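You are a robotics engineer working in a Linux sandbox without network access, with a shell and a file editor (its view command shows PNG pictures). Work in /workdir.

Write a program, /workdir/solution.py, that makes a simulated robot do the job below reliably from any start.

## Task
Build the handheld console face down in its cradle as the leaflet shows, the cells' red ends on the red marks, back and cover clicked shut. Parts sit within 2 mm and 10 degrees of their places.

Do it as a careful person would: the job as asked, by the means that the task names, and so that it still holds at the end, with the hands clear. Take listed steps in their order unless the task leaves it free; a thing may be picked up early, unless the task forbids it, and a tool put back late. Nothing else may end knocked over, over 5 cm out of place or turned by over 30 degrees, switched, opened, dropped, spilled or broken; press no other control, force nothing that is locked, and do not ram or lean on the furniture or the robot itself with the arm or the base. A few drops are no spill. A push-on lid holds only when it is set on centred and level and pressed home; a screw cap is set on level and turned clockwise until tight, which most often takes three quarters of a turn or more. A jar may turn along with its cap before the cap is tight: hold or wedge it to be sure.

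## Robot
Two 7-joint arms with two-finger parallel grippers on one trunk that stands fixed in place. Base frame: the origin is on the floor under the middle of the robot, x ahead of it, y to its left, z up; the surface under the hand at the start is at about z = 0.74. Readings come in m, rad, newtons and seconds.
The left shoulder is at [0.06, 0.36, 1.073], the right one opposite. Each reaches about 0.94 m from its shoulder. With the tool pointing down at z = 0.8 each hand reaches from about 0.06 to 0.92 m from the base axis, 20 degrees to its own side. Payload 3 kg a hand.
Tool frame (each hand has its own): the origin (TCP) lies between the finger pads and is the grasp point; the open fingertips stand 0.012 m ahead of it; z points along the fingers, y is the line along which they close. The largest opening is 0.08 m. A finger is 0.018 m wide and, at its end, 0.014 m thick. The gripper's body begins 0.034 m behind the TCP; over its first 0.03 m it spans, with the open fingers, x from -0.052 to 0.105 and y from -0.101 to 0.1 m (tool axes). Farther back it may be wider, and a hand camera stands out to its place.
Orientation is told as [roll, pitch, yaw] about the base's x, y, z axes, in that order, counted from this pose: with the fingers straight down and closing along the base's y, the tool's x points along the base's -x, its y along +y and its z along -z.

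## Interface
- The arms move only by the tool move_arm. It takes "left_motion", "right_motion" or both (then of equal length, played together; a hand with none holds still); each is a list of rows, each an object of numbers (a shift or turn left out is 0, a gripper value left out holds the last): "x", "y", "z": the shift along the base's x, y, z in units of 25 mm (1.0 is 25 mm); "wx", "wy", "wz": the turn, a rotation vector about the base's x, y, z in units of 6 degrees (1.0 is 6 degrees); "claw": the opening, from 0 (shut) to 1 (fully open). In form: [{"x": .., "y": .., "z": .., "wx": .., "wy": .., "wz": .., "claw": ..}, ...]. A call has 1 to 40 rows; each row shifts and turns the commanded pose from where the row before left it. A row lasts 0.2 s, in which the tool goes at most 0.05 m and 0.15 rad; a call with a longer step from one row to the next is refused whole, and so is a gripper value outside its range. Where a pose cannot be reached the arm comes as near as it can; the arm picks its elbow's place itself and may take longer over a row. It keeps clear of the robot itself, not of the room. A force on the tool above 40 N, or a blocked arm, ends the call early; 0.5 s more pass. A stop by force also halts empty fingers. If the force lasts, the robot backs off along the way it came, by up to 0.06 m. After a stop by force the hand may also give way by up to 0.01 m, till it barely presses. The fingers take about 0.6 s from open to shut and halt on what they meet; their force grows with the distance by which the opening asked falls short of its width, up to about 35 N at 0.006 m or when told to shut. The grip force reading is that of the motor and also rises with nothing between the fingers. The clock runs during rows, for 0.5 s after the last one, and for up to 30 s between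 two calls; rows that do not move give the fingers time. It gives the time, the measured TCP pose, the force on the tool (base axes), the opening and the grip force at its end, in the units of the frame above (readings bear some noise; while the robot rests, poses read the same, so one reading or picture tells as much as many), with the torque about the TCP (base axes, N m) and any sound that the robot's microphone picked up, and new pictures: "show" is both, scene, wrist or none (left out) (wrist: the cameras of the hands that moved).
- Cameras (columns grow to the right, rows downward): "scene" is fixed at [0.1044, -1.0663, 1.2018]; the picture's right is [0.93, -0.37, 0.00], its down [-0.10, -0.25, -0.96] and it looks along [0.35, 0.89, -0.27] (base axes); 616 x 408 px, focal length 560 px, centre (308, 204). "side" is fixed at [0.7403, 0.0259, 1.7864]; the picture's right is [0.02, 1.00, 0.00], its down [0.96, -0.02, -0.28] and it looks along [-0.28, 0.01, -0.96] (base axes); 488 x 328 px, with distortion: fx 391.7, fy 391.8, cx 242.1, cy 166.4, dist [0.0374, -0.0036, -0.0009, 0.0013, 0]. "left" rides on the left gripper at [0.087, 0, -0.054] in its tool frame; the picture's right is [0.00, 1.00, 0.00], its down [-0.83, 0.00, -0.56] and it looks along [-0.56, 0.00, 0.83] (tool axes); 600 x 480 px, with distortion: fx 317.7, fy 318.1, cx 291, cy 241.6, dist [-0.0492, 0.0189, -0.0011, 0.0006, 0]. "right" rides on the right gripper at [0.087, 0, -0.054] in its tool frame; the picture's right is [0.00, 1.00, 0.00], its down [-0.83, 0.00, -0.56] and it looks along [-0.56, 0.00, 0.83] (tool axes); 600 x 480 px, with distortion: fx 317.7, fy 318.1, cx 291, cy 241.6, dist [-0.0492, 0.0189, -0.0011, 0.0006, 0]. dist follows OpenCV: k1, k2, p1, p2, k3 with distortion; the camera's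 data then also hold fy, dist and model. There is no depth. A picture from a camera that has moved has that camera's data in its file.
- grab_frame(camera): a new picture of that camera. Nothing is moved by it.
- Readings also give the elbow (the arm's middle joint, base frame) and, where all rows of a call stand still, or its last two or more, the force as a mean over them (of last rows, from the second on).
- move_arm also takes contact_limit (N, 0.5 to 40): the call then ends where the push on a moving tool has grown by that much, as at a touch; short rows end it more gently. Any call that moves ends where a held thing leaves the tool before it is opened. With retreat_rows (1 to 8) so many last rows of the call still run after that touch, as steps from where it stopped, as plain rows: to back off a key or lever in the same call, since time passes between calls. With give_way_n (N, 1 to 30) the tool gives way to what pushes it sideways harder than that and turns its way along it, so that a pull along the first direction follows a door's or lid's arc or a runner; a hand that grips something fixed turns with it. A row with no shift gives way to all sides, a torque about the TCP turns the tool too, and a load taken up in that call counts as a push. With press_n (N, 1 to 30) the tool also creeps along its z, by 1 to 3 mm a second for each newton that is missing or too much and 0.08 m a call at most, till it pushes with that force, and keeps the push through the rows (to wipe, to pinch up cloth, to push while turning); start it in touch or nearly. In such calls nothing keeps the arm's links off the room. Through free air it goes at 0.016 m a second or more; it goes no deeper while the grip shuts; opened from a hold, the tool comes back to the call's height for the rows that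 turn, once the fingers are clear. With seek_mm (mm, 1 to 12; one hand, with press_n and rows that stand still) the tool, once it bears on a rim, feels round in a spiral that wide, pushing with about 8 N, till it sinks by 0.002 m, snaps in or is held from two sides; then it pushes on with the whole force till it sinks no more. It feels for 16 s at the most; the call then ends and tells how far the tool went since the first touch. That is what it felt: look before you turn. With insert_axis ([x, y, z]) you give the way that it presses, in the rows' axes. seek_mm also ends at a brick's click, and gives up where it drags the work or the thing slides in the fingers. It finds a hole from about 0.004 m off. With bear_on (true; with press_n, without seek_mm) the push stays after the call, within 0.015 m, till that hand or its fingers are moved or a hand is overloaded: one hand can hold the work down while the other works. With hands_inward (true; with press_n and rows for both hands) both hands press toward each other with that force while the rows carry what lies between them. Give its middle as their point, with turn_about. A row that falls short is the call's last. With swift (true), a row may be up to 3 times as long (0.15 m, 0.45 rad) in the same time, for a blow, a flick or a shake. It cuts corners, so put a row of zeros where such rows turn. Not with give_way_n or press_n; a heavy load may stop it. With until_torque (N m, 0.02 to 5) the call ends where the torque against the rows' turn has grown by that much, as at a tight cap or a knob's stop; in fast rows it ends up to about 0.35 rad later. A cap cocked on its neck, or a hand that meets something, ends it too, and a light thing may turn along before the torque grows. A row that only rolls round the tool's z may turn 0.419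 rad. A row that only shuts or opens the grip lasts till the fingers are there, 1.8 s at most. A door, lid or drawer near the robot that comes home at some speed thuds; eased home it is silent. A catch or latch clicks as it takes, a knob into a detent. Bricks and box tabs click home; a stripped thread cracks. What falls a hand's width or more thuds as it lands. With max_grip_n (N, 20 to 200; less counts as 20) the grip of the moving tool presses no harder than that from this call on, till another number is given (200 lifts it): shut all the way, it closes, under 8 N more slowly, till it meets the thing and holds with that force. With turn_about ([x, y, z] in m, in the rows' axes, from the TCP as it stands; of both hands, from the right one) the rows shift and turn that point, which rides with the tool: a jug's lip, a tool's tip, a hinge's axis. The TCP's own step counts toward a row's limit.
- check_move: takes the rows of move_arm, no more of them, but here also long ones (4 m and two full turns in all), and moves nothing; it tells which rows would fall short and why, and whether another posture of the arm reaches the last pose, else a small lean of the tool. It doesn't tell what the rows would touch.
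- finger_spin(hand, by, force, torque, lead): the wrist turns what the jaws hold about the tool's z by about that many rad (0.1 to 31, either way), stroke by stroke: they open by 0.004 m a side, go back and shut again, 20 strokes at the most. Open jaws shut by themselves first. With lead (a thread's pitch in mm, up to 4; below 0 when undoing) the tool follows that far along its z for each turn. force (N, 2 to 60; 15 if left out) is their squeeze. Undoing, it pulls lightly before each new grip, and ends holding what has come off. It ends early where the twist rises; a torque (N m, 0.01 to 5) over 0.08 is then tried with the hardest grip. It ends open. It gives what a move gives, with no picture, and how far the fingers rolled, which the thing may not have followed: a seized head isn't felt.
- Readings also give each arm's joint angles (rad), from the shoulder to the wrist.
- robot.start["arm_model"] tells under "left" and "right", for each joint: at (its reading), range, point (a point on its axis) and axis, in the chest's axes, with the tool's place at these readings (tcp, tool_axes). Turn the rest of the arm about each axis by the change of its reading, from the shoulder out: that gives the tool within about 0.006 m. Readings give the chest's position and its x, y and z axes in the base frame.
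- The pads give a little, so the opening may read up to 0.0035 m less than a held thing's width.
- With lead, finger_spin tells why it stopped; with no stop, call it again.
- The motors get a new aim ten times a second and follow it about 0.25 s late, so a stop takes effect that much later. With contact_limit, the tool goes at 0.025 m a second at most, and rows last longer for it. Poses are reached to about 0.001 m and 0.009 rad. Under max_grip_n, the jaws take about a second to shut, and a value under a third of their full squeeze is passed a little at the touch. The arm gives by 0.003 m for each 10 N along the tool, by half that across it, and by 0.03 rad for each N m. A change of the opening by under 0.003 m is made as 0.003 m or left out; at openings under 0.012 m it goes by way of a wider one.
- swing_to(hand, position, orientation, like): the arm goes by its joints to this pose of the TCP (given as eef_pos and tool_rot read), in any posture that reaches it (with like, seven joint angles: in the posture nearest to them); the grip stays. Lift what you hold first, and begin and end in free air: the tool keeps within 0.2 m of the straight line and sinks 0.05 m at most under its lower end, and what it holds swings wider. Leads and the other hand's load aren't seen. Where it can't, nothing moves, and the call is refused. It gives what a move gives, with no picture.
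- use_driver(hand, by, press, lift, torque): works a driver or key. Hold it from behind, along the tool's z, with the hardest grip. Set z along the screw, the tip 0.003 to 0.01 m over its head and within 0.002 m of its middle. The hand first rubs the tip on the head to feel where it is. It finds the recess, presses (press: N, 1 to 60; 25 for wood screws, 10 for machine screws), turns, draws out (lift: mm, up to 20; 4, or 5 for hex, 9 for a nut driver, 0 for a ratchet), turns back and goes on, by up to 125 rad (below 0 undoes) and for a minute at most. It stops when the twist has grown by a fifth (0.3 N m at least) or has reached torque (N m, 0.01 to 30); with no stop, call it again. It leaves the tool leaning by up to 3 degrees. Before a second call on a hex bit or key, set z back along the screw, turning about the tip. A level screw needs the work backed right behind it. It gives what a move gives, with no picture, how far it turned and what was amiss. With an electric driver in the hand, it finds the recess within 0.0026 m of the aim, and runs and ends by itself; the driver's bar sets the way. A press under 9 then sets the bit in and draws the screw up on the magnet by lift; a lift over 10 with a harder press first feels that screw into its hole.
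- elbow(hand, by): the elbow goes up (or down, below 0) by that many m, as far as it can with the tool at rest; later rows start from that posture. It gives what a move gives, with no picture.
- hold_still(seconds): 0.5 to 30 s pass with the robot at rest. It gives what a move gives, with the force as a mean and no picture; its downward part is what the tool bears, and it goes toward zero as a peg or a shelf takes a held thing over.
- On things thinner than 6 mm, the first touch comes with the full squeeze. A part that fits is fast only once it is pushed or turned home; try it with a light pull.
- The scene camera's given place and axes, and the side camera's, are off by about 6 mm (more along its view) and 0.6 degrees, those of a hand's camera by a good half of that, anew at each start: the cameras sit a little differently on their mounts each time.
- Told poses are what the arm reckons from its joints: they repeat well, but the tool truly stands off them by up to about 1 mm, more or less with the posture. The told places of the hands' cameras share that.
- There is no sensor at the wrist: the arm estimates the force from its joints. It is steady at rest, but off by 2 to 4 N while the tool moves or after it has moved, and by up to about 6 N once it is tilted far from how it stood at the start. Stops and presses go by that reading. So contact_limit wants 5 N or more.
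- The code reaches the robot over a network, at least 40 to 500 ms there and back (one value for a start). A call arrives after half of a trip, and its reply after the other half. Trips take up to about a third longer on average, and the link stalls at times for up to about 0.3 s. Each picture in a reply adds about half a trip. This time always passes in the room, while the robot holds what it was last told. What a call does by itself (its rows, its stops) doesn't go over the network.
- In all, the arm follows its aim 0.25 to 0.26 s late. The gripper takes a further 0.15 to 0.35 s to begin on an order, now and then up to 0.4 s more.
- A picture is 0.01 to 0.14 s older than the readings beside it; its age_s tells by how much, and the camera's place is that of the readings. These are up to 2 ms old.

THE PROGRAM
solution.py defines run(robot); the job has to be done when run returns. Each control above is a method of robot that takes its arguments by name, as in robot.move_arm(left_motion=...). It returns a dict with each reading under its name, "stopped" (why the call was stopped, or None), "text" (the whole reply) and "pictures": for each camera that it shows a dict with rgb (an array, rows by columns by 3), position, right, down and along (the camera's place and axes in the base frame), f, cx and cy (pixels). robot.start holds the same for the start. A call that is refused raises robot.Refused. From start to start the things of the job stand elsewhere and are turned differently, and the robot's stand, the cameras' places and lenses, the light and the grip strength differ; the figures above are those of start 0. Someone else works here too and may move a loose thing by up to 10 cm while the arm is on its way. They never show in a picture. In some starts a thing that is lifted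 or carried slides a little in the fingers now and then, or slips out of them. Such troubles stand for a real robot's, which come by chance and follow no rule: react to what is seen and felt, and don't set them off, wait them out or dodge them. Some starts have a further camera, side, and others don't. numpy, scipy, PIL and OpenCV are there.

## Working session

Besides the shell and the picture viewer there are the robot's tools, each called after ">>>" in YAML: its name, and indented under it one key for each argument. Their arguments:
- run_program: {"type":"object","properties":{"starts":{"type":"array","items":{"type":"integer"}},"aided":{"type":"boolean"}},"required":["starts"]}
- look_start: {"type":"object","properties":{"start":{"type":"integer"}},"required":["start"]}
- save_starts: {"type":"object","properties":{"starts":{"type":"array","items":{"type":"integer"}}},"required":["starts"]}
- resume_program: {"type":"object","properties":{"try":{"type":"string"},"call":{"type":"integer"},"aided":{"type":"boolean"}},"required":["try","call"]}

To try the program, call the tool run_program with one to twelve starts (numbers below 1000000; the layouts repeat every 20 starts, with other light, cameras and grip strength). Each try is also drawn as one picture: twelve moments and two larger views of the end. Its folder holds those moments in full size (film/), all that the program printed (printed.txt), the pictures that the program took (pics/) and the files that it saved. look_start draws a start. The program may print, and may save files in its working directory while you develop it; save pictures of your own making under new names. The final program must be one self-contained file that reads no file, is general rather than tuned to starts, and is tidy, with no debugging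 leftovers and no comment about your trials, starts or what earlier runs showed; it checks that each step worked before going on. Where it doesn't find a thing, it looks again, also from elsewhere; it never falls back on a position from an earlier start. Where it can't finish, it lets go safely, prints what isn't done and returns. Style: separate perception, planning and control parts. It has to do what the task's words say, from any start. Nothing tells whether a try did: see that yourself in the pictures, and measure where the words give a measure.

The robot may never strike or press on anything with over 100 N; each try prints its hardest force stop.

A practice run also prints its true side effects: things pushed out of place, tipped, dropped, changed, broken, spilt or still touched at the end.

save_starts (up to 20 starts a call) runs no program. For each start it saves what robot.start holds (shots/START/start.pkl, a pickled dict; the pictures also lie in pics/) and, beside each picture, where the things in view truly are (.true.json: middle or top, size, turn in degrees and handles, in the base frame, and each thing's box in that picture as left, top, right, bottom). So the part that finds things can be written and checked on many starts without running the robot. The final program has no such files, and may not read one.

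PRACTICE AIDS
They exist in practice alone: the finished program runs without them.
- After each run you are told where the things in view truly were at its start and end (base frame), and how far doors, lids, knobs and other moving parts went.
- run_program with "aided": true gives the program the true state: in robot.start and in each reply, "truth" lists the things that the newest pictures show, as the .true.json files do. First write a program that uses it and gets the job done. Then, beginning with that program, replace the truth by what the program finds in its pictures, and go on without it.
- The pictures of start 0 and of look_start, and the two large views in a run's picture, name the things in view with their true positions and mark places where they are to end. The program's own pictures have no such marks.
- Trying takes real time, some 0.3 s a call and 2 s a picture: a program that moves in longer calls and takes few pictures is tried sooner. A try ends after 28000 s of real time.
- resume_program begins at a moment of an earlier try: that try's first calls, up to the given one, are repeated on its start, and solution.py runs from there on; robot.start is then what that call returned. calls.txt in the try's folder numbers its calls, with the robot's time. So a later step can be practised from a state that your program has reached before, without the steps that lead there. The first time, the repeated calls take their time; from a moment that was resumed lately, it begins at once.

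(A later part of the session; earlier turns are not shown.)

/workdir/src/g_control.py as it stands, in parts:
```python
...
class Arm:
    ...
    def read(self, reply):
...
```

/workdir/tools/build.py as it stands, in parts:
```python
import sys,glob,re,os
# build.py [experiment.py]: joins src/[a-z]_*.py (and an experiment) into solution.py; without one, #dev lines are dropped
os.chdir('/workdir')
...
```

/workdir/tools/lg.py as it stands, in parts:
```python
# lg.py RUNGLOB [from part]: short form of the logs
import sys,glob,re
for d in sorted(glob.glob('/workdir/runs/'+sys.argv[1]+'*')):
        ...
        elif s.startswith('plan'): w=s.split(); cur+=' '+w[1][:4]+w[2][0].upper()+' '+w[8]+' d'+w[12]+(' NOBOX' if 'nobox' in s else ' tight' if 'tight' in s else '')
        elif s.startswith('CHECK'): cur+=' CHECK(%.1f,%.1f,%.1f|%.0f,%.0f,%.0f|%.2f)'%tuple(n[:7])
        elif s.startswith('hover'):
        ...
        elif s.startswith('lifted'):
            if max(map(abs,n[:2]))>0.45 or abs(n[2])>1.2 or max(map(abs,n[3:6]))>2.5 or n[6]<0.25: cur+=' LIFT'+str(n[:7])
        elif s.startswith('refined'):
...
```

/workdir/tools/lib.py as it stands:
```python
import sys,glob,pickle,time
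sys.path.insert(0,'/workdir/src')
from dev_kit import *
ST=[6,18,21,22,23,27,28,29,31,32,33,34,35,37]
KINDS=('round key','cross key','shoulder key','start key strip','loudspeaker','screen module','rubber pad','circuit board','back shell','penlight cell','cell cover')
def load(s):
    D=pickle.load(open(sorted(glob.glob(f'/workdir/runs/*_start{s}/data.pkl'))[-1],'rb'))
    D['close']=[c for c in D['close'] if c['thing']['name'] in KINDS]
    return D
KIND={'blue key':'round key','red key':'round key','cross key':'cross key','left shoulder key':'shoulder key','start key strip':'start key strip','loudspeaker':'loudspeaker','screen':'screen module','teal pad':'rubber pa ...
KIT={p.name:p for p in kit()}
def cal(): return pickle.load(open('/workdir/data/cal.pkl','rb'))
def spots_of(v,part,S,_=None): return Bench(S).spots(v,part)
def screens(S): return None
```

>>> run_program:
  starts: [25,33,34,35,36,37,38,39,40,46,28,31]
  aided: true

```text
start 25: the program ran to its end; ended at 1374 s after 568 calls; force stops 0; side effects: none; picture: runs/024_start25/film.png
truly, at the start (base frame, m): cross key middle [0.404, -0.097, 0.759], turned -27.0 degrees; round key middle [0.424, -0.168, 0.759], turned -1.0 degrees; round key middle [0.501, -0.003, 0.759], turned 59.0 degrees; start key strip middle [0.467, -0.389, 0.745], turned 116.0 degrees; shoulder key middle [0.508, 0.115, 0.759], turned -2.0 degrees; shoulder key middle [0.467, -0.097, 0.759], turned 93.0 degrees; rubber pad middle [0.572, -0.189, 0.764], turned -90.0 degrees; rubber pad middle [0.572, -0.289, 0.764], turned -90.0 degrees; screen module middle [0.657, -0.199, 0.764], turned -90.0 degrees; loudspeaker middle [0.69, -0.111, 0.758], turned -167.0 degrees; circuit board middle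 [0.542, 0.221, 0.767], turned -90.0 degrees; back shell middle [0.647, 0.221, 0.765], turned -90.0 degrees; penlight cell middle [0.446, 0.166, 0.766], turned -90.0 degrees; penlight cell middle [0.446, 0.076, 0.766], turned -90.0 degrees; cell cover middle [0.42, 0.348, 0.761], turned -29.0 degrees; front shell middle [0.587, -0.009, 0.77], turned -90.0 degrees
truly, at the end (base frame, m): cross key middle [0.591, -0.063, 0.763], turned 0.0 degrees; round key middle [0.599, 0.054, 0.763], turned 32.0 degrees; round key middle [0.585, 0.037, 0.763], turned 53.0 degrees; start key strip middle [0.56, -0.009, 0.763], turned 90.0 degrees; shoulder key middle [0.626, -0.063, 0.768], turned -90.0 degrees; shoulder key middle [0.626, 0.045, 0.768], turned -90.0 degrees; rubber pad middle [0.591, -0.063, 0.77], turned -89.0 degrees; rubber pad middle [0.592, 0.045, 0.77], turned -89.0 degrees; screen module middle [0.595, -0.009, 0.766], turned -90.0 degrees; loudspeaker middle [0.563, 0.046, 0.767], turned -142.0 degrees; circuit board middle [0.588, -0.009, 0.778], turned -90.0 degrees; back shell middle [0.587, -0.009, 0.786], turned -90.0 degrees; penlight cell middle [0.596, -0.009, 0.793], turned -90.0 degrees; penlight cell middle [0.578, -0.009, 0.793], turned 90.0 degrees; cell cover middle [0.587, -0.009, 0.795], turned -90.0 degrees; patch lead middle [0.455, 0.483, 0.743]
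The console is built.
15 parts, t 1374.0 setbacks 2

start 33: the program ran to its end; ended at 1919 s after 607 calls; force stops 0; side effects: none; picture: runs/024_start33/film.png
truly, at the start (base frame, m): cross key middle [0.534, 0.09, 0.745], turned 85.0 degrees; round key middle [0.595, -0.067, 0.759], turned 59.0 degrees; round key middle [0.67, -0.235, 0.759], turned 112.0 degrees; start key strip middle [0.555, -0.06, 0.759], turned -43.0 degrees; shoulder key middle [0.656, 0.062, 0.759], turned 80.0 degrees; shoulder key middle [0.539, -0.167, 0.745], turned 71.0 degrees; rubber pad middle [0.722, -0.089, 0.764], turned -90.0 degrees; rubber pad middle [0.722, -0.189, 0.764], turned -90.0 degrees; screen module middle [0.807, -0.099, 0.764], turned -90.0 degrees; loudspeaker middle [0.799, -0.258, 0.758], turned -166.0 degrees; circuit board middle [0.692, 0.321, 0.767], turned -90.0 degrees; back shell middle [0.785, 0.314, 0.765], turned -88.0 degrees; penlight cell middle [0.596, 0.266, 0.766], turned -90.0 degrees; penlight cell middle [0.596, 0.176, 0.766], turned -90.0 degrees; cell cover middle [0.651, 0.433, 0.763], turned -169.0 degrees; handheld project board middle [0.707, 0.091, 0.754], turned -90.0 degrees
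truly, at the end (base frame, m): cross key middle [0.741, 0.036, 0.763], turned 90.0 degrees; start key strip middle [0.71, 0.091, 0.763], turned -90.0 degrees; shoulder key middle [0.776, 0.144, 0.768], turned -90.0 degrees; shoulder key middle [0.775, 0.036, 0.768], turned -90.0 degrees; rubber pad middle [0.741, 0.036, 0.77], turned -89.0 degrees; rubber pad middle [0.741, 0.145, 0.77], turned -88.0 degrees; screen module middle [0.745, 0.091, 0.766], turned -90.0 degrees; loudspeaker middle [0.713, 0.146, 0.767], turned -167.0 degrees; circuit board middle [0.737, 0.09, 0.778], turned -91.0 degrees; back shell middle [0.768, 0.225, 0.779], turned -88.0 degrees; penlight cell middle [0.596, 0.266, 0.766], turned -90.0 degrees; penlight cell middle [0.596, 0.176, 0.766], turned -90.0 degrees; cell cover middle [0.651, 0.433, 0.763], turned -169.0 degrees; patch lead middle [0.605, -0.475, 0.743]; patch lead middle [0.605, 0.583, 0.743]; patch lead middle [0.605, -0.406, 0.743]
Stopped: could not seat the back shell: the place is taken. Not fitted: back shell, near cell, far cell, cover.
11 parts, t 1919.2 setbacks 25

start 34: the program ran to its end; ended at 613 s after 202 calls; force stops 0; side effects: none; picture: runs/024_start34/film.png
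truly, at the start (base frame, m): cross key middle [0.491, 0.132, 0.759], turned 118.0 degrees; round key middle [0.411, -0.172, 0.759], turned -88.0 degrees; round key middle [0.434, -0.009, 0.759], turned -100.0 degrees; start key strip middle [0.486, -0.334, 0.744], turned 177.0 degrees; shoulder key middle [0.48, -0.05, 0.759], turned 93.0 degrees; shoulder key middle [0.413, 0.067, 0.759], turned 27.0 degrees; rubber pad middle [0.572, -0.139, 0.764], turned -90.0 degrees; rubber pad middle [0.572, -0.239, 0.764], turned -90.0 degrees; screen module middle [0.657, -0.149, 0.764], turned -90.0 degrees; loudspeaker middle [0.691, -0.262, 0.758], turned -69.0 degrees; circuit board middle [0.542, 0.271, 0.767], turned -90.0 degrees; back shell middle [0.636, 0.336, 0.765], turned -97.0 degrees; penlight cell middle [0.446, 0.216, 0.766], turned -90.0 degrees; penlight cell middle [0.446, 0.126, 0.766], turned -90.0 degrees; cell cover middle [0.395, 0.288, 0.761], turned 152.0 degrees; handheld leaflet middle [0.813, 0.041, 0.873], turned -90.0 degrees
truly, at the end (base frame, m): cross key middle [0.574, 0.011, 0.772], turned 165.0 degrees; round key middle [0.598, 0.103, 0.763], turned -81.0 degrees; round key middle [0.585, 0.087, 0.763], turned -110.0 degrees; start key strip middle [0.486, -0.334, 0.744], turned 177.0 degrees; shoulder key middle [0.48, -0.05, 0.759], turned 93.0 degrees; shoulder key middle [0.413, 0.067, 0.759], turned 27.0 degrees; rubber pad middle [0.572, -0.139, 0.764], turned -90.0 degrees; rubber pad middle [0.572, -0.239, 0.764], turned -90.0 degrees; screen module middle [0.657, -0.149, 0.764], turned -90.0 degrees; loudspeaker middle [0.691, -0.262, 0.758], turned -69.0 degrees; circuit board middle [0.542, 0.271, 0.767], turned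 -90.0 degrees; back shell middle [0.636, 0.336, 0.765], turned -97.0 degrees; penlight cell middle [0.446, 0.216, 0.766], turned -90.0 degrees; penlight cell middle [0.446, 0.126, 0.766], turned -90.0 degrees; cell cover middle [0.395, 0.288, 0.761], turned 152.0 degrees; patch lead middle [0.455, -0.525, 0.743]
Stopped: the cross key was not found. Not fitted: cross key, left shoulder key, right shoulder key, start key strip, loudspeaker, screen, teal pad, purple pad, circuit board, back shell, near cell, far cell, cover.
2 parts, t 612.7 setbacks 1

start 35: the program ran to its end; ended at 583 s after 169 calls; force stops 0; side effects: pocket red is still touched; picture: runs/024_start35/film.png
truly, at the start (base frame, m): cross key middle [0.676, -0.289, 0.745], turned -17.0 degrees; round key middle [0.497, 0.127, 0.759], turned 107.0 degrees; round key middle [0.441, 0.135, 0.759], turned -178.0 degrees; start key strip middle [0.445, -0.007, 0.759], turned 100.0 degrees; shoulder key middle [0.44, -0.385, 0.744], turned -52.0 degrees; shoulder key middle [0.383, -0.055, 0.759], turned 7.0 degrees; rubber pad middle [0.522, -0.189, 0.764], turned -90.0 degrees; rubber pad middle [0.522, -0.289, 0.764], turned -90.0 degrees; screen module middle [0.607, -0.199, 0.764], turned -90.0 degrees; loudspeaker middle [0.566, -0.135, 0.758], turned 91.0 degrees; circuit board middle [0.492, 0.221, 0.767], turned -90.0 degrees; back shell middle [0.597, 0.221, 0.765], turned -90.0 degrees; penlight cell middle [0.396, 0.166, 0.766], turned -90.0 degrees; penlight cell middle [0.396, 0.076, 0.766], turned -90.0 degrees; cell cover middle [0.397, 0.35, 0.763], turned 0.0 degrees; handheld leaflet middle [0.774, 0.037, 0.873], turned -90.0 degrees
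truly, at the end (base frame, m): cross key middle [0.676, -0.289, 0.745], turned -17.0 degrees; round key middle [0.403, -0.539, 0.99], turned 17.0 degrees; round key middle [0.535, 0.037, 0.763], turned 157.0 degrees; start key strip middle [0.445, -0.007, 0.759], turned 100.0 degrees; shoulder key middle [0.44, -0.385, 0.744], turned -52.0 degrees; shoulder key middle [0.383, -0.055, 0.759], turned 7.0 degrees; rubber pad middle [0.522, -0.189, 0.764], turned -90.0 degrees; rubber pad middle [0.522, -0.289, 0.764], turned -90.0 degrees; screen module middle [0.607, -0.199, 0.764], turned -90.0 degrees; loudspeaker middle [0.566, -0.135, 0.758], turned 91.0 degrees; circuit board middle [0.492, 0.221, 0.767], turned -90.0 degrees; back shell middle [0.597, 0.221, 0.765], turned -90.0 degrees; penlight cell middle [0.396, 0.166, 0.766], turned -90.0 degrees; penlight cell middle [0.396, 0.076, 0.766], turned -90.0 degrees; cell cover middle [0.397, 0.35, 0.763], turned 0.0 degrees; patch lead middle [0.405, -0.506, 0.743]
Stopped: the red key was not found. Not fitted: red key, cross key, left shoulder key, right shoulder key, start key strip, loudspeaker, screen, teal pad, purple pad, circuit board, back shell, near cell, far cell, cover.
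1 parts, t 582.7 setbacks 0

start 36: the program ran to its end; ended at 1387 s after 479 calls; force stops 0; side effects: none; picture: runs/024_start36/film.png
truly, at the start (base frame, m): cross key middle [0.571, -0.296, 0.759], turned -28.0 degrees; round key middle [0.624, -0.191, 0.759], turned 133.0 degrees; round key middle [0.553, 0.01, 0.759], turned 123.0 degrees; start key strip middle [0.663, -0.207, 0.759], turned -117.0 degrees; shoulder key middle [0.659, 0.023, 0.759], turned -72.0 degrees; shoulder key middle [0.626, -0.056, 0.759], turned -82.0 degrees; rubber pad middle [0.722, -0.139, 0.764], turned -90.0 degrees; rubber pad middle [0.722, -0.239, 0.764], turned -90.0 degrees; screen module middle [0.807, -0.149, 0.764], turned -90.0 degrees; loudspeaker middle [0.813, -0.329, 0.744], turned 14.0 degrees; circuit board middle [0.692, 0.271, 0.767], turned -90.0 degrees; back shell middle [0.821, 0.326, 0.765], turned -4.0 degrees; penlight cell middle [0.596, 0.216, 0.766], turned -90.0 degrees; penlight cell middle [0.596, 0.126, 0.766], turned -90.0 degrees; cell cover middle [0.678, 0.396, 0.763], turned 35.0 degrees; patch lead middle [0.605, -0.456, 0.743]
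truly, at the end (base frame, m): cross key middle [0.741, -0.014, 0.763], turned -1.0 degrees; round key middle [0.749, 0.102, 0.763], turned 154.0 degrees; round key middle [0.736, 0.087, 0.763], turned 127.0 degrees; start key strip middle [0.711, 0.041, 0.763], turned -90.0 degrees; shoulder key middle [0.776, 0.094, 0.768], turned -90.0 degrees; shoulder key middle [0.776, -0.013, 0.768], turned -90.0 degrees; rubber pad middle [0.741, -0.013, 0.77], turned -89.0 degrees; rubber pad middle [0.742, 0.095, 0.77], turned -88.0 degrees; screen module middle [0.746, 0.041, 0.766], turned -90.0 degrees; loudspeaker middle [0.713, 0.095, 0.767], turned 43.0 degrees; circuit board middle [0.737, 0.041, 0.778], turned -90.0 degrees; back shell middle [0.737, 0.041, 0.786], turned -90.0 degrees; penlight cell middle [0.729, 0.041, 0.793], turned 91.0 degrees; penlight cell middle [0.746, 0.041, 0.793], turned -90.0 degrees; cell cover middle [0.737, 0.041, 0.795], turned 90.0 degrees; patch lead middle [0.605, -0.525, 0.743]
The console is built.
15 parts, t 1386.8 setbacks 0

start 37: the program ran to its end; ended at 1635 s after 588 calls; force stops 0; side effects: none; picture: runs/024_start37/film.png
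truly, at the start (base frame, m): cross key middle [0.506, -0.028, 0.759], turned 140.0 degrees; round key middle [0.465, 0.309, 0.759], turned -32.0 degrees; round key middle [0.459, 0.279, 0.759], turned 55.0 degrees; start key strip middle [0.509, -0.21, 0.759], turned -57.0 degrees; shoulder key middle [0.512, 0.124, 0.759], turned -46.0 degrees; shoulder key middle [0.435, -0.275, 0.744], turned 175.0 degrees; rubber pad middle [0.622, -0.089, 0.764], turned -90.0 degrees; rubber pad middle [0.622, -0.189, 0.764], turned -90.0 degrees; screen module middle [0.707, -0.099, 0.764], turned -90.0 degrees; loudspeaker middle [0.623, -0.265, 0.758], turned 52.0 degrees; circuit board middle [0.592, 0.321, 0.767], turned -90.0 degrees; back shell middle [0.697, 0.321, 0.765], turned -90.0 degrees; penlight cell middle [0.496, 0.266, 0.766], turned -90.0 degrees; penlight cell middle [0.496, 0.176, 0.766], turned -90.0 degrees; cell cover middle [0.473, 0.365, 0.763], turned 167.0 degrees; front shell middle [0.637, 0.091, 0.77], turned -90.0 degrees
truly, at the end (base frame, m): cross key middle [0.642, 0.038, 0.763], turned -180.0 degrees; start key strip middle [0.611, 0.092, 0.763], turned -90.0 degrees; shoulder key middle [0.676, 0.146, 0.768], turned -90.0 degrees; rubber pad middle [0.641, 0.038, 0.77], turned -90.0 degrees; rubber pad middle [0.642, 0.146, 0.77], turned -88.0 degrees; screen module middle [0.646, 0.092, 0.766], turned -90.0 degrees; loudspeaker middle [0.613, 0.147, 0.767], turned 80.0 degrees; circuit board middle [0.638, 0.092, 0.778], turned -90.0 degrees; back shell middle [0.637, 0.092, 0.786], turned -90.0 degrees; penlight cell middle [0.629, 0.092, 0.793], turned 90.0 degrees; penlight cell middle [0.647, 0.092, 0.793], turned -89.0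 degrees; cell cover middle [0.637, 0.092, 0.795], turned 90.0 degrees; patch lead middle [0.506, -0.475, 0.743]; patch lead middle [0.505, -0.406, 0.743]; monitor plug middle [0.601, -0.497, 0.746], turned -90.0 degrees; monitor plug middle [0.601, -0.455, 0.746], turned -90.0 degrees
The console is built.
15 parts, t 1635.1 setbacks 5

start 38: the program ran to its end; ended at 2000 s after 684 calls; force stops 0; side effects: none; picture: runs/024_start38/film.png
truly, at the start (base frame, m): cross key middle [0.445, -0.191, 0.752], turned -2.0 degrees; round key middle [0.565, -0.127, 0.759], turned -167.0 degrees; round key middle [0.466, -0.264, 0.759], turned 93.0 degrees; start key strip middle [0.526, -0.222, 0.759], turned 149.0 degrees; shoulder key middle [0.438, -0.079, 0.748], turned 173.0 degrees; shoulder key middle [0.534, -0.259, 0.759], turned -33.0 degrees; rubber pad middle [0.622, -0.089, 0.764], turned -90.0 degrees; rubber pad middle [0.622, -0.189, 0.764], turned -90.0 degrees; screen module middle [0.707, -0.099, 0.764], turned -90.0 degrees; loudspeaker middle [0.65, -0.286, 0.748], turned 171.0 degrees; circuit board middle [0.592, 0.321, 0.767], turned -90.0 degrees; back shell middle [0.736, 0.409, 0.765], turned 58.0 degrees; penlight cell middle [0.496, 0.266, 0.766], turned -90.0 degrees; penlight cell middle [0.496, 0.176, 0.766], turned -90.0 degrees; cell cover middle [0.443, 0.448, 0.756], turned -126.0 degrees; front shell middle [0.637, 0.091, 0.77], turned -90.0 degrees
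truly, at the end (base frame, m): cross key middle [0.64, 0.037, 0.763], turned -1.0 degrees; start key strip middle [0.61, 0.091, 0.763], turned -91.0 degrees; shoulder key middle [0.676, 0.145, 0.768], turned 90.0 degrees; shoulder key middle [0.675, 0.037, 0.768], turned -90.0 degrees; rubber pad middle [0.64, 0.037, 0.77], turned -90.0 degrees; rubber pad middle [0.642, 0.145, 0.77], turned -90.0 degrees; screen module middle [0.645, 0.091, 0.766], turned -91.0 degrees; loudspeaker middle [0.613, 0.147, 0.767], turned -75.0 degrees; circuit board middle [0.637, 0.091, 0.778], turned -91.0 degrees; back shell middle [0.637, 0.091, 0.786], turned -90.0 degrees; penlight cell middle [0.628, 0.091, 0.793], turned 89.0 degrees; penlight cell middle [0.646, 0.091, 0.793], turned -90.0 degrees; cell cover middle [0.637, 0.091, 0.795], turned -90.0 degrees; patch lead middle [0.505, -0.475, 0.743]; patch lead middle [0.505, 0.583, 0.743]; patch lead middle [0.505, -0.406, 0.743]
The console is built.
15 parts, t 2000.0 setbacks 13

start 39: the program ran to its end; ended at 1240 s after 532 calls; force stops 0; side effects: none; picture: runs/024_start39/film.png
truly, at the start (base frame, m): cross key middle [0.481, -0.192, 0.759], turned -146.0 degrees; round key middle [0.467, 0.064, 0.759], turned 150.0 degrees; round key middle [0.563, -0.166, 0.759], turned -40.0 degrees; start key strip middle [0.568, -0.059, 0.759], turned -118.0 degrees; shoulder key middle [0.579, -0.275, 0.759], turned -3.0 degrees; shoulder key middle [0.512, -0.364, 0.759], turned 88.0 degrees; rubber pad middle [0.622, -0.239, 0.764], turned -90.0 degrees; rubber pad middle [0.622, -0.339, 0.764], turned -90.0 degrees; screen module middle [0.707, -0.249, 0.764], turned -90.0 degrees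; loudspeaker middle [0.617, -0.174, 0.758], turned -154.0 degrees; circuit board middle [0.592, 0.171, 0.767], turned -90.0 degrees; back shell middle [0.697, 0.171, 0.765], turned -90.0 degrees; penlight cell middle [0.496, 0.116, 0.766], turned -90.0 degrees; penlight cell middle [0.496, 0.026, 0.766], turned -90.0 degrees; cell cover middle [0.451, 0.281, 0.762], turned 138.0 degrees; front shell middle [0.637, -0.059, 0.77], turned -90.0 degrees
truly, at the end (base frame, m): cross key middle [0.642, -0.112, 0.763], turned 180.0 degrees; round key middle [0.649, 0.004, 0.763], turned 137.0 degrees; round key middle [0.636, -0.012, 0.763], turned -34.0 degrees; start key strip middle [0.61, -0.058, 0.763], turned -90.0 degrees; shoulder key middle [0.676, -0.113, 0.768], turned -91.0 degrees; shoulder key middle [0.676, -0.004, 0.768], turned -90.0 degrees; rubber pad middle [0.641, -0.112, 0.77], turned -89.0 degrees; screen module middle [0.645, -0.058, 0.766], turned -90.0 degrees; loudspeaker middle [0.613, -0.003, 0.767], turned -146.0 degrees; circuit board middle [0.637, -0.058, 0.778], turned -90.0 degrees; back shell middle [0.638, -0.058, 0.786], turned -90.0 degrees; penlight cell middle [0.629, -0.058, 0.793], turned 90.0 degrees; penlight cell middle [0.647, -0.058, 0.793], turned -91.0 degrees; cell cover middle [0.638, -0.058, 0.795], turned 90.0 degrees; patch lead middle [0.506, 0.501, 0.743]; patch lead middle [0.505, -0.556, 0.743]
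The console is built.
15 parts, t 1239.7 setbacks 2

start 40: the program ran to its end; ended at 1323 s after 539 calls; force stops 0; side effects: none; picture: runs/024_start40/film.png
truly, at the start (base frame, m): cross key middle [0.542, 0.172, 0.759], turned 98.0 degrees; round key middle [0.536, 0.009, 0.759], turned 164.0 degrees; round key middle [0.586, -0.245, 0.759], turned -174.0 degrees; start key strip middle [0.465, -0.06, 0.759], turned 94.0 degrees; shoulder key middle [0.534, -0.268, 0.759], turned -109.0 degrees; shoulder key middle [0.616, -0.293, 0.745], turned -167.0 degrees; rubber pad middle [0.622, -0.089, 0.764], turned -90.0 degrees; rubber pad middle [0.622, -0.189, 0.764], turned -90.0 degrees; screen module middle [0.707, -0.099, 0.764], turned -90.0 degrees; loudspeaker middle [0.715, -0.25, 0.758], turned -80.0 degrees; circuit board middle [0.592, 0.321, 0.767], turned -90.0 degrees; back shell middle [0.697, 0.321, 0.765], turned -90.0 degrees; penlight cell middle [0.496, 0.266, 0.766], turned -90.0 degrees; penlight cell middle [0.496, 0.176, 0.766], turned -90.0 degrees; cell cover middle [0.485, 0.432, 0.763], turned 68.0 degrees; patch lead middle [0.505, -0.406, 0.743]
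truly, at the end (base frame, m): cross key middle [0.641, 0.037, 0.763], turned 90.0 degrees; round key middle [0.635, 0.137, 0.763], turned -145.0 degrees; start key strip middle [0.61, 0.09, 0.763], turned 90.0 degrees; shoulder key middle [0.676, 0.037, 0.768], turned -90.0 degrees; shoulder key middle [0.675, 0.145, 0.768], turned -90.0 degrees; rubber pad middle [0.641, 0.036, 0.77], turned -88.0 degrees; rubber pad middle [0.641, 0.144, 0.77], turned -88.0 degrees; screen module middle [0.645, 0.091, 0.766], turned -90.0 degrees; loudspeaker middle [0.612, 0.145, 0.767], turned -46.0 degrees; circuit board middle [0.637, 0.091, 0.778], turned -90.0 degrees; back shell middle [0.637, 0.091, 0.786], turned -90.0 degrees; penlight cell middle [0.628, 0.091, 0.793], turned 91.0 degrees; penlight cell middle [0.646, 0.091, 0.793], turned -90.0 degrees; cell cover middle [0.637, 0.091, 0.795], turned 90.0 degrees; patch lead middle [0.505, -0.475, 0.743]; patch lead middle [0.505, 0.583, 0.743]
The console is built.
15 parts, t 1322.9 setbacks 2

start 46: the program ran to its end; ended at 1312 s after 533 calls; force stops 0; side effects: none; picture: runs/024_start46/film.png
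truly, at the start (base frame, m): cross key middle [0.405, -0.055, 0.759], turned 115.0 degrees; round key middle [0.475, 0.189, 0.759], turned -98.0 degrees; round key middle [0.45, 0.114, 0.759], turned -173.0 degrees; start key strip middle [0.51, 0.026, 0.759], turned 131.0 degrees; shoulder key middle [0.477, -0.186, 0.759], turned -123.0 degrees; shoulder key middle [0.476, -0.289, 0.745], turned -178.0 degrees; rubber pad middle [0.572, -0.089, 0.764], turned -90.0 degrees; rubber pad middle [0.572, -0.189, 0.764], turned -90.0 degrees; screen module middle [0.657, -0.099, 0.764], turned -90.0 degrees; loudspeaker middle [0.736, -0.239, 0.748], turned -104.0 degrees; circuit board middle [0.542, 0.321, 0.767], turned -90.0 degrees; back shell middle [0.647, 0.321, 0.765], turned -90.0 degrees; penlight cell middle [0.446, 0.266, 0.766], turned -90.0 degrees; penlight cell middle [0.446, 0.176, 0.766], turned -90.0 degrees; cell cover middle [0.485, 0.45, 0.763], turned -138.0 degrees; phono plug middle [0.548, -0.385, 0.746], turned -90.0 degrees
truly, at the end (base frame, m): cross key middle [0.592, 0.036, 0.763], turned 90.0 degrees; start key strip middle [0.56, 0.09, 0.763], turned 89.0 degrees; shoulder key middle [0.626, 0.036, 0.768], turned -90.0 degrees; shoulder key middle [0.626, 0.144, 0.768], turned -89.0 degrees; rubber pad middle [0.591, 0.036, 0.77], turned -90.0 degrees; rubber pad middle [0.592, 0.145, 0.77], turned -88.0 degrees; screen module middle [0.596, 0.09, 0.766], turned -91.0 degrees; loudspeaker middle [0.563, 0.146, 0.767], turned -84.0 degrees; circuit board middle [0.588, 0.09, 0.778], turned -90.0 degrees; back shell middle [0.588, 0.091, 0.786], turned -90.0 degrees; penlight cell middle [0.579, 0.091, 0.793], turned 90.0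 degrees; penlight cell middle [0.597, 0.091, 0.793], turned -90.0 degrees; cell cover middle [0.588, 0.091, 0.795], turned -90.0 degrees; patch lead middle [0.455, -0.475, 0.743]; patch lead middle [0.455, 0.583, 0.743]; patch lead middle [0.455, -0.406, 0.743]
The console is built.
15 parts, t 1312.0 setbacks 2

start 28: the program ran to its end; ended at 1377 s after 569 calls; force stops 0; side effects: none; picture: runs/024_start28/film.png
truly, at the start (base frame, m): cross key middle [0.443, -0.073, 0.751], turned -87.0 degrees; round key middle [0.565, 0.132, 0.759], turned -105.0 degrees; round key middle [0.528, -0.02, 0.759], turned 158.0 degrees; start key strip middle [0.479, -0.331, 0.744], turned -41.0 degrees; shoulder key middle [0.428, 0.137, 0.745], turned -82.0 degrees; shoulder key middle [0.585, -0.18, 0.759], turned -172.0 degrees; rubber pad middle [0.622, -0.139, 0.764], turned -90.0 degrees; rubber pad middle [0.622, -0.239, 0.764], turned -90.0 degrees; screen module middle [0.707, -0.149, 0.764], turned -90.0 degrees; loudspeaker middle [0.72, -0.296, 0.758], turned 81.0 degrees; circuit board middle [0.592, 0.271, 0.767], turned -90.0 degrees; back shell middle [0.706, 0.362, 0.765], turned 103.0 degrees; penlight cell middle [0.496, 0.216, 0.766], turned -90.0 degrees; penlight cell middle [0.496, 0.126, 0.766], turned -90.0 degrees; cell cover middle [0.579, 0.41, 0.759], turned -7.0 degrees; front shell middle [0.637, 0.041, 0.77], turned -90.0 degrees
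truly, at the end (base frame, m): cross key middle [0.641, -0.013, 0.763], turned -91.0 degrees; round key middle [0.648, 0.103, 0.763], turned -100.0 degrees; start key strip middle [0.61, 0.041, 0.763], turned 90.0 degrees; shoulder key middle [0.676, 0.095, 0.768], turned -90.0 degrees; rubber pad middle [0.641, -0.013, 0.77], turned -89.0 degrees; rubber pad middle [0.642, 0.095, 0.77], turned -88.0 degrees; screen module middle [0.645, 0.041, 0.766], turned -90.0 degrees; loudspeaker middle [0.613, 0.095, 0.767], turned 112.0 degrees; circuit board middle [0.637, 0.041, 0.778], turned -91.0 degrees; back shell middle [0.637, 0.041, 0.786], turned -90.0 degrees; penlight cell middle [0.628, 0.041, 0.793], turned 89.0 degrees; penlight cell middle [0.646, 0.041, 0.793], turned -90.0 degrees; cell cover middle [0.637, 0.041, 0.795], turned -90.0 degrees; patch lead middle [0.505, -0.525, 0.743]; patch lead middle [0.505, 0.533, 0.743]; patch lead middle [0.505, -0.456, 0.743]
The console is built.
15 parts, t 1377.2 setbacks 1

start 31: the program did not end by itself; ended at 648 s after 242 calls; force stops 0; side effects: pocket hood on the floor; picture: runs/024_start31/film.png
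truly, at the start (base frame, m): cross key middle [0.577, -0.154, 0.759], turned -109.0 degrees; round key middle [0.65, -0.151, 0.759], turned 29.0 degrees; round key middle [0.565, -0.097, 0.759], turned 14.0 degrees; start key strip middle [0.547, -0.343, 0.744], turned -90.0 degrees; shoulder key middle [0.565, 0.034, 0.759], turned -104.0 degrees; shoulder key middle [0.664, -0.321, 0.759], turned 37.0 degrees; rubber pad middle [0.722, -0.239, 0.764], turned -90.0 degrees; rubber pad middle [0.722, -0.339, 0.764], turned -90.0 degrees; screen module middle [0.807, -0.249, 0.764], turned -90.0 degrees; loudspeaker middle [0.773, -0.184, 0.758], turned -65.0 degrees; circuit board middle [0.692, 0.171, 0.767], turned -90.0 degrees; back shell middle [0.825, 0.233, 0.765], turned 158.0 degrees; penlight cell middle [0.596, 0.116, 0.766], turned -90.0 degrees; penlight cell middle [0.596, 0.026, 0.766], turned -90.0 degrees; cell cover middle [0.54, 0.206, 0.759], turned 115.0 degrees; front shell middle [0.737, -0.059, 0.77], turned -90.0 degrees
truly, at the end (base frame, m): cross key middle [0.741, -0.113, 0.763], turned -90.0 degrees; round key middle [0.749, 0.003, 0.763], turned -12.0 degrees; round key middle [0.736, -0.013, 0.763], turned 11.0 degrees; start key strip middle [0.547, -0.343, 0.744], turned -90.0 degrees; shoulder key middle [0.598, -0.079, 0.759], turned -104.0 degrees; shoulder key middle [0.776, -0.006, 0.768], turned -90.0 degrees; rubber pad middle [0.722, -0.239, 0.764], turned -90.0 degrees; rubber pad middle [0.722, -0.339, 0.764], turned -90.0 degrees; screen module middle [0.807, -0.249, 0.764], turned -90.0 degrees; loudspeaker middle [0.773, -0.184, 0.758], turned -65.0 degrees; circuit board middle [0.692, 0.171, 0.767], turned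 -90.0 degrees; back shell middle [0.825, 0.233, 0.765], turned 158.0 degrees; penlight cell middle [0.596, 0.116, 0.766], turned -90.0 degrees; penlight cell middle [0.596, 0.026, 0.766], turned -90.0 degrees; cell cover middle [0.51, 0.187, 0.009], turned -109.0 degrees; front shell middle [0.737, -0.059, 0.77], turned -90.0 degrees
```

```bash
cd /workdir; python3 - <<'E'
import re
t=open('tools/lg.py').read()
t=t.replace("elif s.startswith('CHECK'): cur+=","elif s.startswith('CHECK') and QUIET and abs(n[2])<0.9 and n[6]>0.3: cur+=' ok'\n        elif s.startswith(('pressed','touched')) and QUIET: pass\n        elif s.startswith('CHECK'): cur+=").replace("import sys,glob,re","import sys,glob,re,os\nQUIET=os.environ.get('Q')").replace("abs(n[2])>1.2 or","abs(n[2])>2 or")
open('tools/lg.py','w').write(t)
E
for s in 33 34 35 31; do Q=1 python3 tools/lg.py 024_start$s | grep -E "==|SETB|seen|noth|lost|SHORT|resc|Trace" | cut -c1-900; done; tail -5 runs/024_start31/printed.txt; tail -4 runs/024_start31/calls.txt
```

```text
== 024_start33
372.3 LEFT SHOU: restL 0>0 d0.0 LIFT[0.01, 0.09, -2.17, -0.91, -0.15, 0.66, 0.61] seen(-120,-30,-5 t0 s0.39 w2.6) SEATL 0>0 d4.0 REF[-0.09, 0.14, -0.0, 0.0, -0.0, -1.2, 0.11] [SETBACK the part is not where it was] SEATL 0>0 d4.0 ok
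510.0 RIGHT SHO: restL 18>18 d0.0 tight seen(-98,-119,-6 t0 s0.41 w3.0) restL 0>0 d0.0 >> stopped in row 5 (left hand): contact SEATL 0>0 d0.0 ok
1277.1 BACK SHEL: SEATL 0>0 d0.0 >> stopped in row 8 (left hand): the held thing left the tool [SETBACK the part did not get where it should] seen(29,133,6 t10 s0.56 w4.3) restL 10>0 d0.0 [SETBACK the place is taken] seen(29,132,7 t10 s0.52 w5.2) restL 10>0 d0.0 [SETBACK the place is taken] seen(29,131,7 t9 s0.51 w5.1) restL 9>0 d0.0 [SETBACK the place is taken] seen(29,132,7 t10 s0.53 w5.5) restL 10>0 d0.0 [SETBACK the place is taken] seen(29,132,7 t10 s0.52 w5.3) restL 10>0 d0.0 [SETBACK the place is taken] seen(29,132,7 t10 s0.52 w5.1) restL 10>0 d0.0 [SETBACK the place is taken] seen(29,132,7 t10 s0.55 w5.5) restL 10>0 d0.0 [SETBACK the place is taken] seen(29,133,7 t10 s0.52 w5.2) restL 10>0 d0.0 [SETBACK the place is taken] seen(28,132,6 t10 s0.53 w5.3) restL 10>0 d0.0 [SETBACK the place is taken] seen(29,133,7 t10 s0.53 w5.5) restL 10>0 d0.0 [SETBACK the place is taken] seen(28,13
== 024_start34
223.3 CROSS KEY: SEATR 0>0 d9.0 >> stopped in row 14 (right hand): the held thing left the tool [SETBACK the part did not get where it should] [lost from sight at [-15.77 -32.08  13.  ]] seen(-100,-91,-0 t100 s0.14 w-1.4) seen(-178,30,-0 t90 s0.18 w-0.9) seen(-137,94,4 t40 s0.06 w-3.3) [SHORT right [427.1 253.8 839.3] [ 0.99 -8.47 -2.95  2.97  0.6  -1.33] 15 [0.88, 1.107, 0.494, 1.005, -0.852, 1.545, -0.642]] seen(-135,177,9 t60 s0.18 w-2.7) [nothing at [-171.95   25.46    1.  ]] seen(-112,-90,-2 t90 s0.15 w-1.5) seen(-142,95,2 t0 s0.05 w-3.3) seen(-175,31,-2 t90 s0.10 w-1.9) [nothing at [-173.13   25.98    1.  ]] seen(-141,185,2 t0 s0.03 w-3.4) [nothing at [-139.8    90.11    1.  ]] seen(-113,-89,-0 t90 s0.13 w-1.8) seen(-143,96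,2 t0 s0.06 w-3.2) seen(-177,31,-2 t90 s0.11 w-1.5) seen(-142,177,2 t0 s0.05 w-3.3) [nothing at [-172.14   25.34    1.  ]] [nothing at [-140.44  185.03    1.  ]]
== 024_start35
190.7 RED KEY: restR 0>0 d0.0 >> stopped in row 5 (right hand): contact [nothing at [ -99.59 -120.34   -0.61]] seen(-141,67,-9 t0 s0.31 w-1.9) seen(-140,161,7 t90 s0.21 w-1.6) [nothing at [-140.58   66.85    1.  ]] seen(53,248,-4 t0 s0.20 w-1.3) seen(70,212,-4 t0 s0.12 w-2.1) [nothing at [ -99.59 -120.34   -0.61]] [nothing at [ 0.13  0.08 12.21]] seen(-144,68,5 t52 s0.23 w-1.8) seen(-142,158,3 t0 s0.17 w-1.8) seen(51,248,-4 t0 s0.08 w-2.7) seen(70,211,-5 t0 s0.13 w-1.9) seen(-141,68,3 t0 s0.17 w-0.9) [nothing at [ 0.13  0.08 12.21]] seen(-144,158,5 t45 s0.19 w-2.0) [nothing at [-141.07  160.73    1.  ]] seen(52,248,-3 t0 s0.15 w-1.8) seen(70,212,-4 t0 s0.16 w-1.8)
== 024_start31
 [SHORT left [588.3 222.6 783.6] [ 1.69  1.34  5.21 -0.7   0.4   0.2 ] 30 [-0.099, 0.545, 0.316, 2.197, -0.347, 0.45, -0.026]] >> heard: thud [SHORT left [584.8 222.2 766.6] [-1.81  0.94 -3.79  0.55 -0.31 -0.2 ] 30 [-0.052, 0.574, 0.271, 2.199, -0.396, 0.41, 0.016]]
235.9 RED KEY: SEATR 0>0 d9.0 >> stopped in row 5 (right hand): the held thing left the tool [SETBACK the part did not get where it should] SEATR 0>0 d9.0 ok
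371.7 LEFT SHOU: restR 0>0 d0.0 seen(-140,-29,-6 t0 s0.39 w2.7) SEATL 10>10 d2.4 REF[-0.44, 0.06, -0.0, 0.0, 0.0, -0.63, 0.32] HOVER[4.6, 0.03, 5.96, 0.13, -0.4, -0.26, 0.4] [SETBACK the part has slid in the fingers] seen(-141,-32,-6 t0 s0.38 w2.8) SEATL 10>10 d2.4 REF[-0.37, -0.21, -0.0, -0.0, 0.0, 0.35, 0.24] >> stopped in row 5 (left hand): contact >> stopped in row 27 (left hand): the held thing left the tool [SETBACK the part did not go in] SEATL 10>10 d2.4 REF[-0.16, 0.1, -0.0, -0.0, 0.0, 0.59, 0.25] SHELL[-0.37, 0.38, -0.41, -0.03, -0.07, -1.1, 0.48] ok
584.1 RIGHT SHO: restL 0>0 d0.0 seen(-138,-23,-6 t0 s0.40 w3.0) SEATR 0>0 d0.0
239 641.1 s move_arm
240 641.2 s check_move
241 646.1 s move_arm
242 647.6 s move_arm
```

```bash
cd /workdir && sed -n '/RED KEY/,/nothing/p' runs/024_start35/log.txt | cut -c1-200; OMP_NUM_THREADS=1 python3 tools/kv.py 024_start35 pair,lifted,nothing red 190:250 -1
```

```text
 190.7 RED KEY
 202.2   seen right [-39.5 136.2  -6.1] tilt 0 doubt 0.16 sup 0.63 worth 3.80 n3 TRUE [-0.4 -0.3 -0.3] tilt 0
 202.2   plan restage right w 13 open 22 lean 0>0 yaw 89>75 drop 0.0 tcp [ 2.8  1.1 16.2]  
 213.7    refined [-0.05 -0.2   0.01  0.    0.   -0.  ] 0.68
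 219.8    settle 0 [-0.56  0.6   0.19] [-0.17 -0.23 -0.03]
 225.9    gripped 11.2 of 13.0 19.1
 227.7    lifted [ 0.   -0.24 -1.99  0.04 -0.5   0.  ] 0.43 11.2
 233.6      >> stopped in row 5 (right hand): the force on the tool changed by as much as was asked; the commanded pose now lies on the row's line, as far along as the tool got
 233.6    down [ 0.24  0.11  0.38 -0.03 -0.03  0.23] [ 0.   0.5 -1. ] entry 0.5 drop 0.0
 239.5   nothing at [ -99.59 -120.34   -0.61]
4
```

View /workdir/view/kv.png

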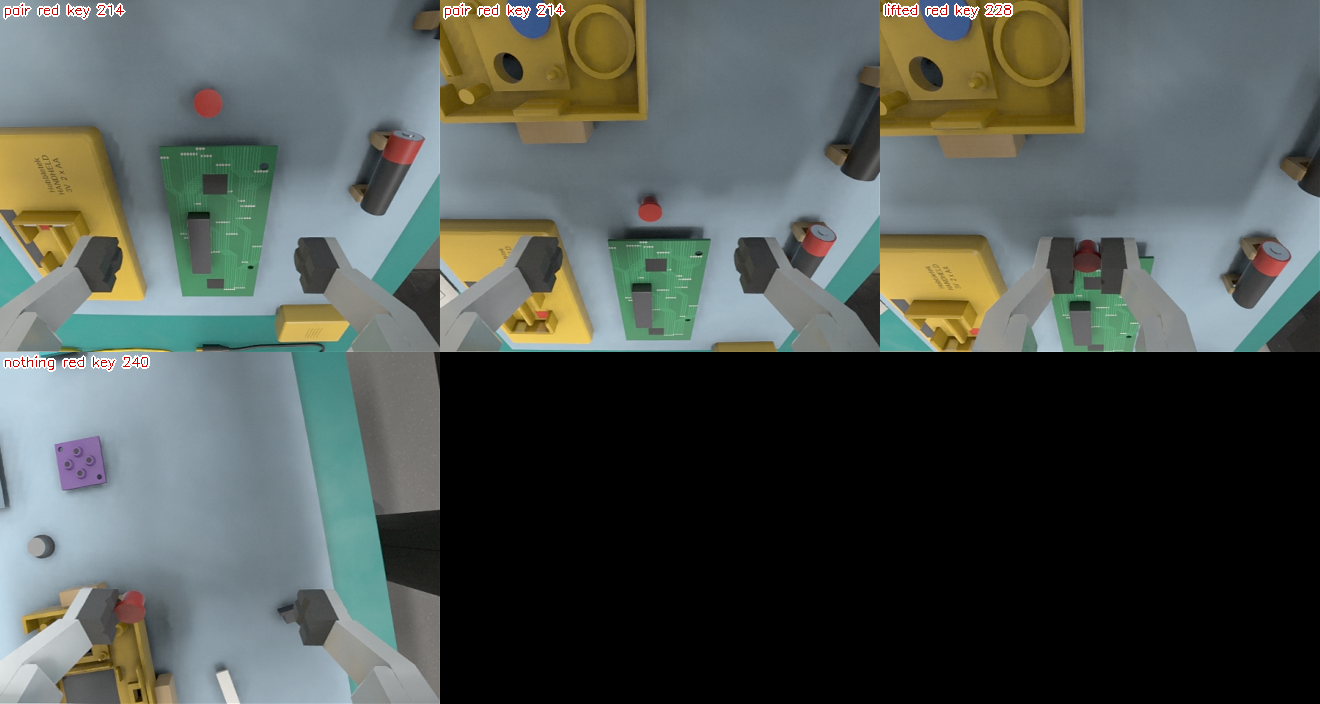

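```bash
cd /workdir && sed -n '/CROSS KEY/,/lost from/p' runs/024_start34/log.txt | cut -c1-160 | tail -4; ls runs/024_start34/pics | wc -l; cat > tools/pv.py <<'E'
# pv.py RUN t0:t1 : the program's own pictures in a span of time
from lib import *
import json,os
d='/workdir/runs/'+sys.argv[1]; t0,t1=map(float,sys.argv[2].split(':'))
T={int(l.split()[0]):float(l.split()[1]) for l in open(d+'/calls.txt') if l.split()[0].isdigit()}
print(sorted(os.listdir(d+'/pics'))[:4], open(sorted(glob.glob(d+'/pics/*.json'))[5]).read()[:300] if glob.glob(d+'/pics/*.json') else '')
E
python3 tools/pv.py 024_start34 260:290
```

```text
 252.6    lifted [ 0.    0.09 -0.4  -0.05 -0.3   0.06] 0.63 26.6
 256.2      >> stopped in row 14 (right hand): the held thing left the tool; the commanded pose is now the measured one
 256.2   SETBACK the part did not get where it should
 266.4   lost from sight at [-15.77 -32.08  13.  ]
324
['000_left.json', '000_left.png', '000_right.json', '000_right.png'] {"position": [0.5788, 0.0459, 0.9389], "right": [0.3399, 0.9405, -0.002], "down": [0.9405, -0.3399, 0.001], "along": [0.0003, -0.0023, -1.0], "f": 317.7, "cx": 291.0, "cy": 241.6, "fy": 318.1, "dist": [-0.0492, 0.0189, -0.0011, 0.0006, 0], "model": "radial", "age_s": 0.036}
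```

```bash
cd /workdir; wc -l src/*.py; ls tools exp runs | head -120
```

```text
   215 src/a_geom.py
   174 src/b_models.py
    27 src/c_hand.py
   226 src/d_vision.py
    51 src/dev_kit.py
   134 src/dev_view.py
   334 src/e_find.py
   337 src/f_plan.py
   221 src/g_control.py
   183 src/h_scout.py
   211 src/i_job.py
  2113 total
exp:
cfg.py
common.py
d1.py
e1.py
e2.py
e3.py
e4.py
j1.py
x1.py
x11.py
x12.py

runs:
002_start0
003_start10
004_start10
005_start10
006_start10
007_start10
008_start5
009_start5
010_start5
011_start18
011_start6
012_start21
012_start22
012_start23
012_start27
012_start28
012_start29
012_start31
012_start32
012_start33
012_start34
012_start35
012_start37
013_start0
013_start5
014_start5
014_start9
015_start5
016_start5
017_start0
017_start1
017_start10
017_start11
017_start12
017_start2
017_start3
017_start4
017_start6
017_start7
017_start8
017_start9
018_start11
019_start11
020_start11
021_start11
022_start11
023_start2
023_start9
024_start25
024_start28
024_start31
024_start33
024_start34
024_start35
024_start36
024_start37
024_start38
024_start39
024_start40
024_start46

tools:
ba0.py
build.py
c1.py
cam.py
ed.py
ex_head.py
k1.py
k2.py
kv.py
lg.py
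lib.py
m1.py
m2.py
m3.py
m4.py
m5.py
m6.py
m7.py
mk.sh
mont.py
p1.py
p2.py
pv.py
s1.py
s2.py
s3.py
s4.py
s5.py
starts.py
t1.py
t2.py
t3.py
t4.py
t5.py
t6.py
t7.py
t8.py
t9.py
tune.py
u1.py
u2.py
u3.py
v1.py
v2.py
```

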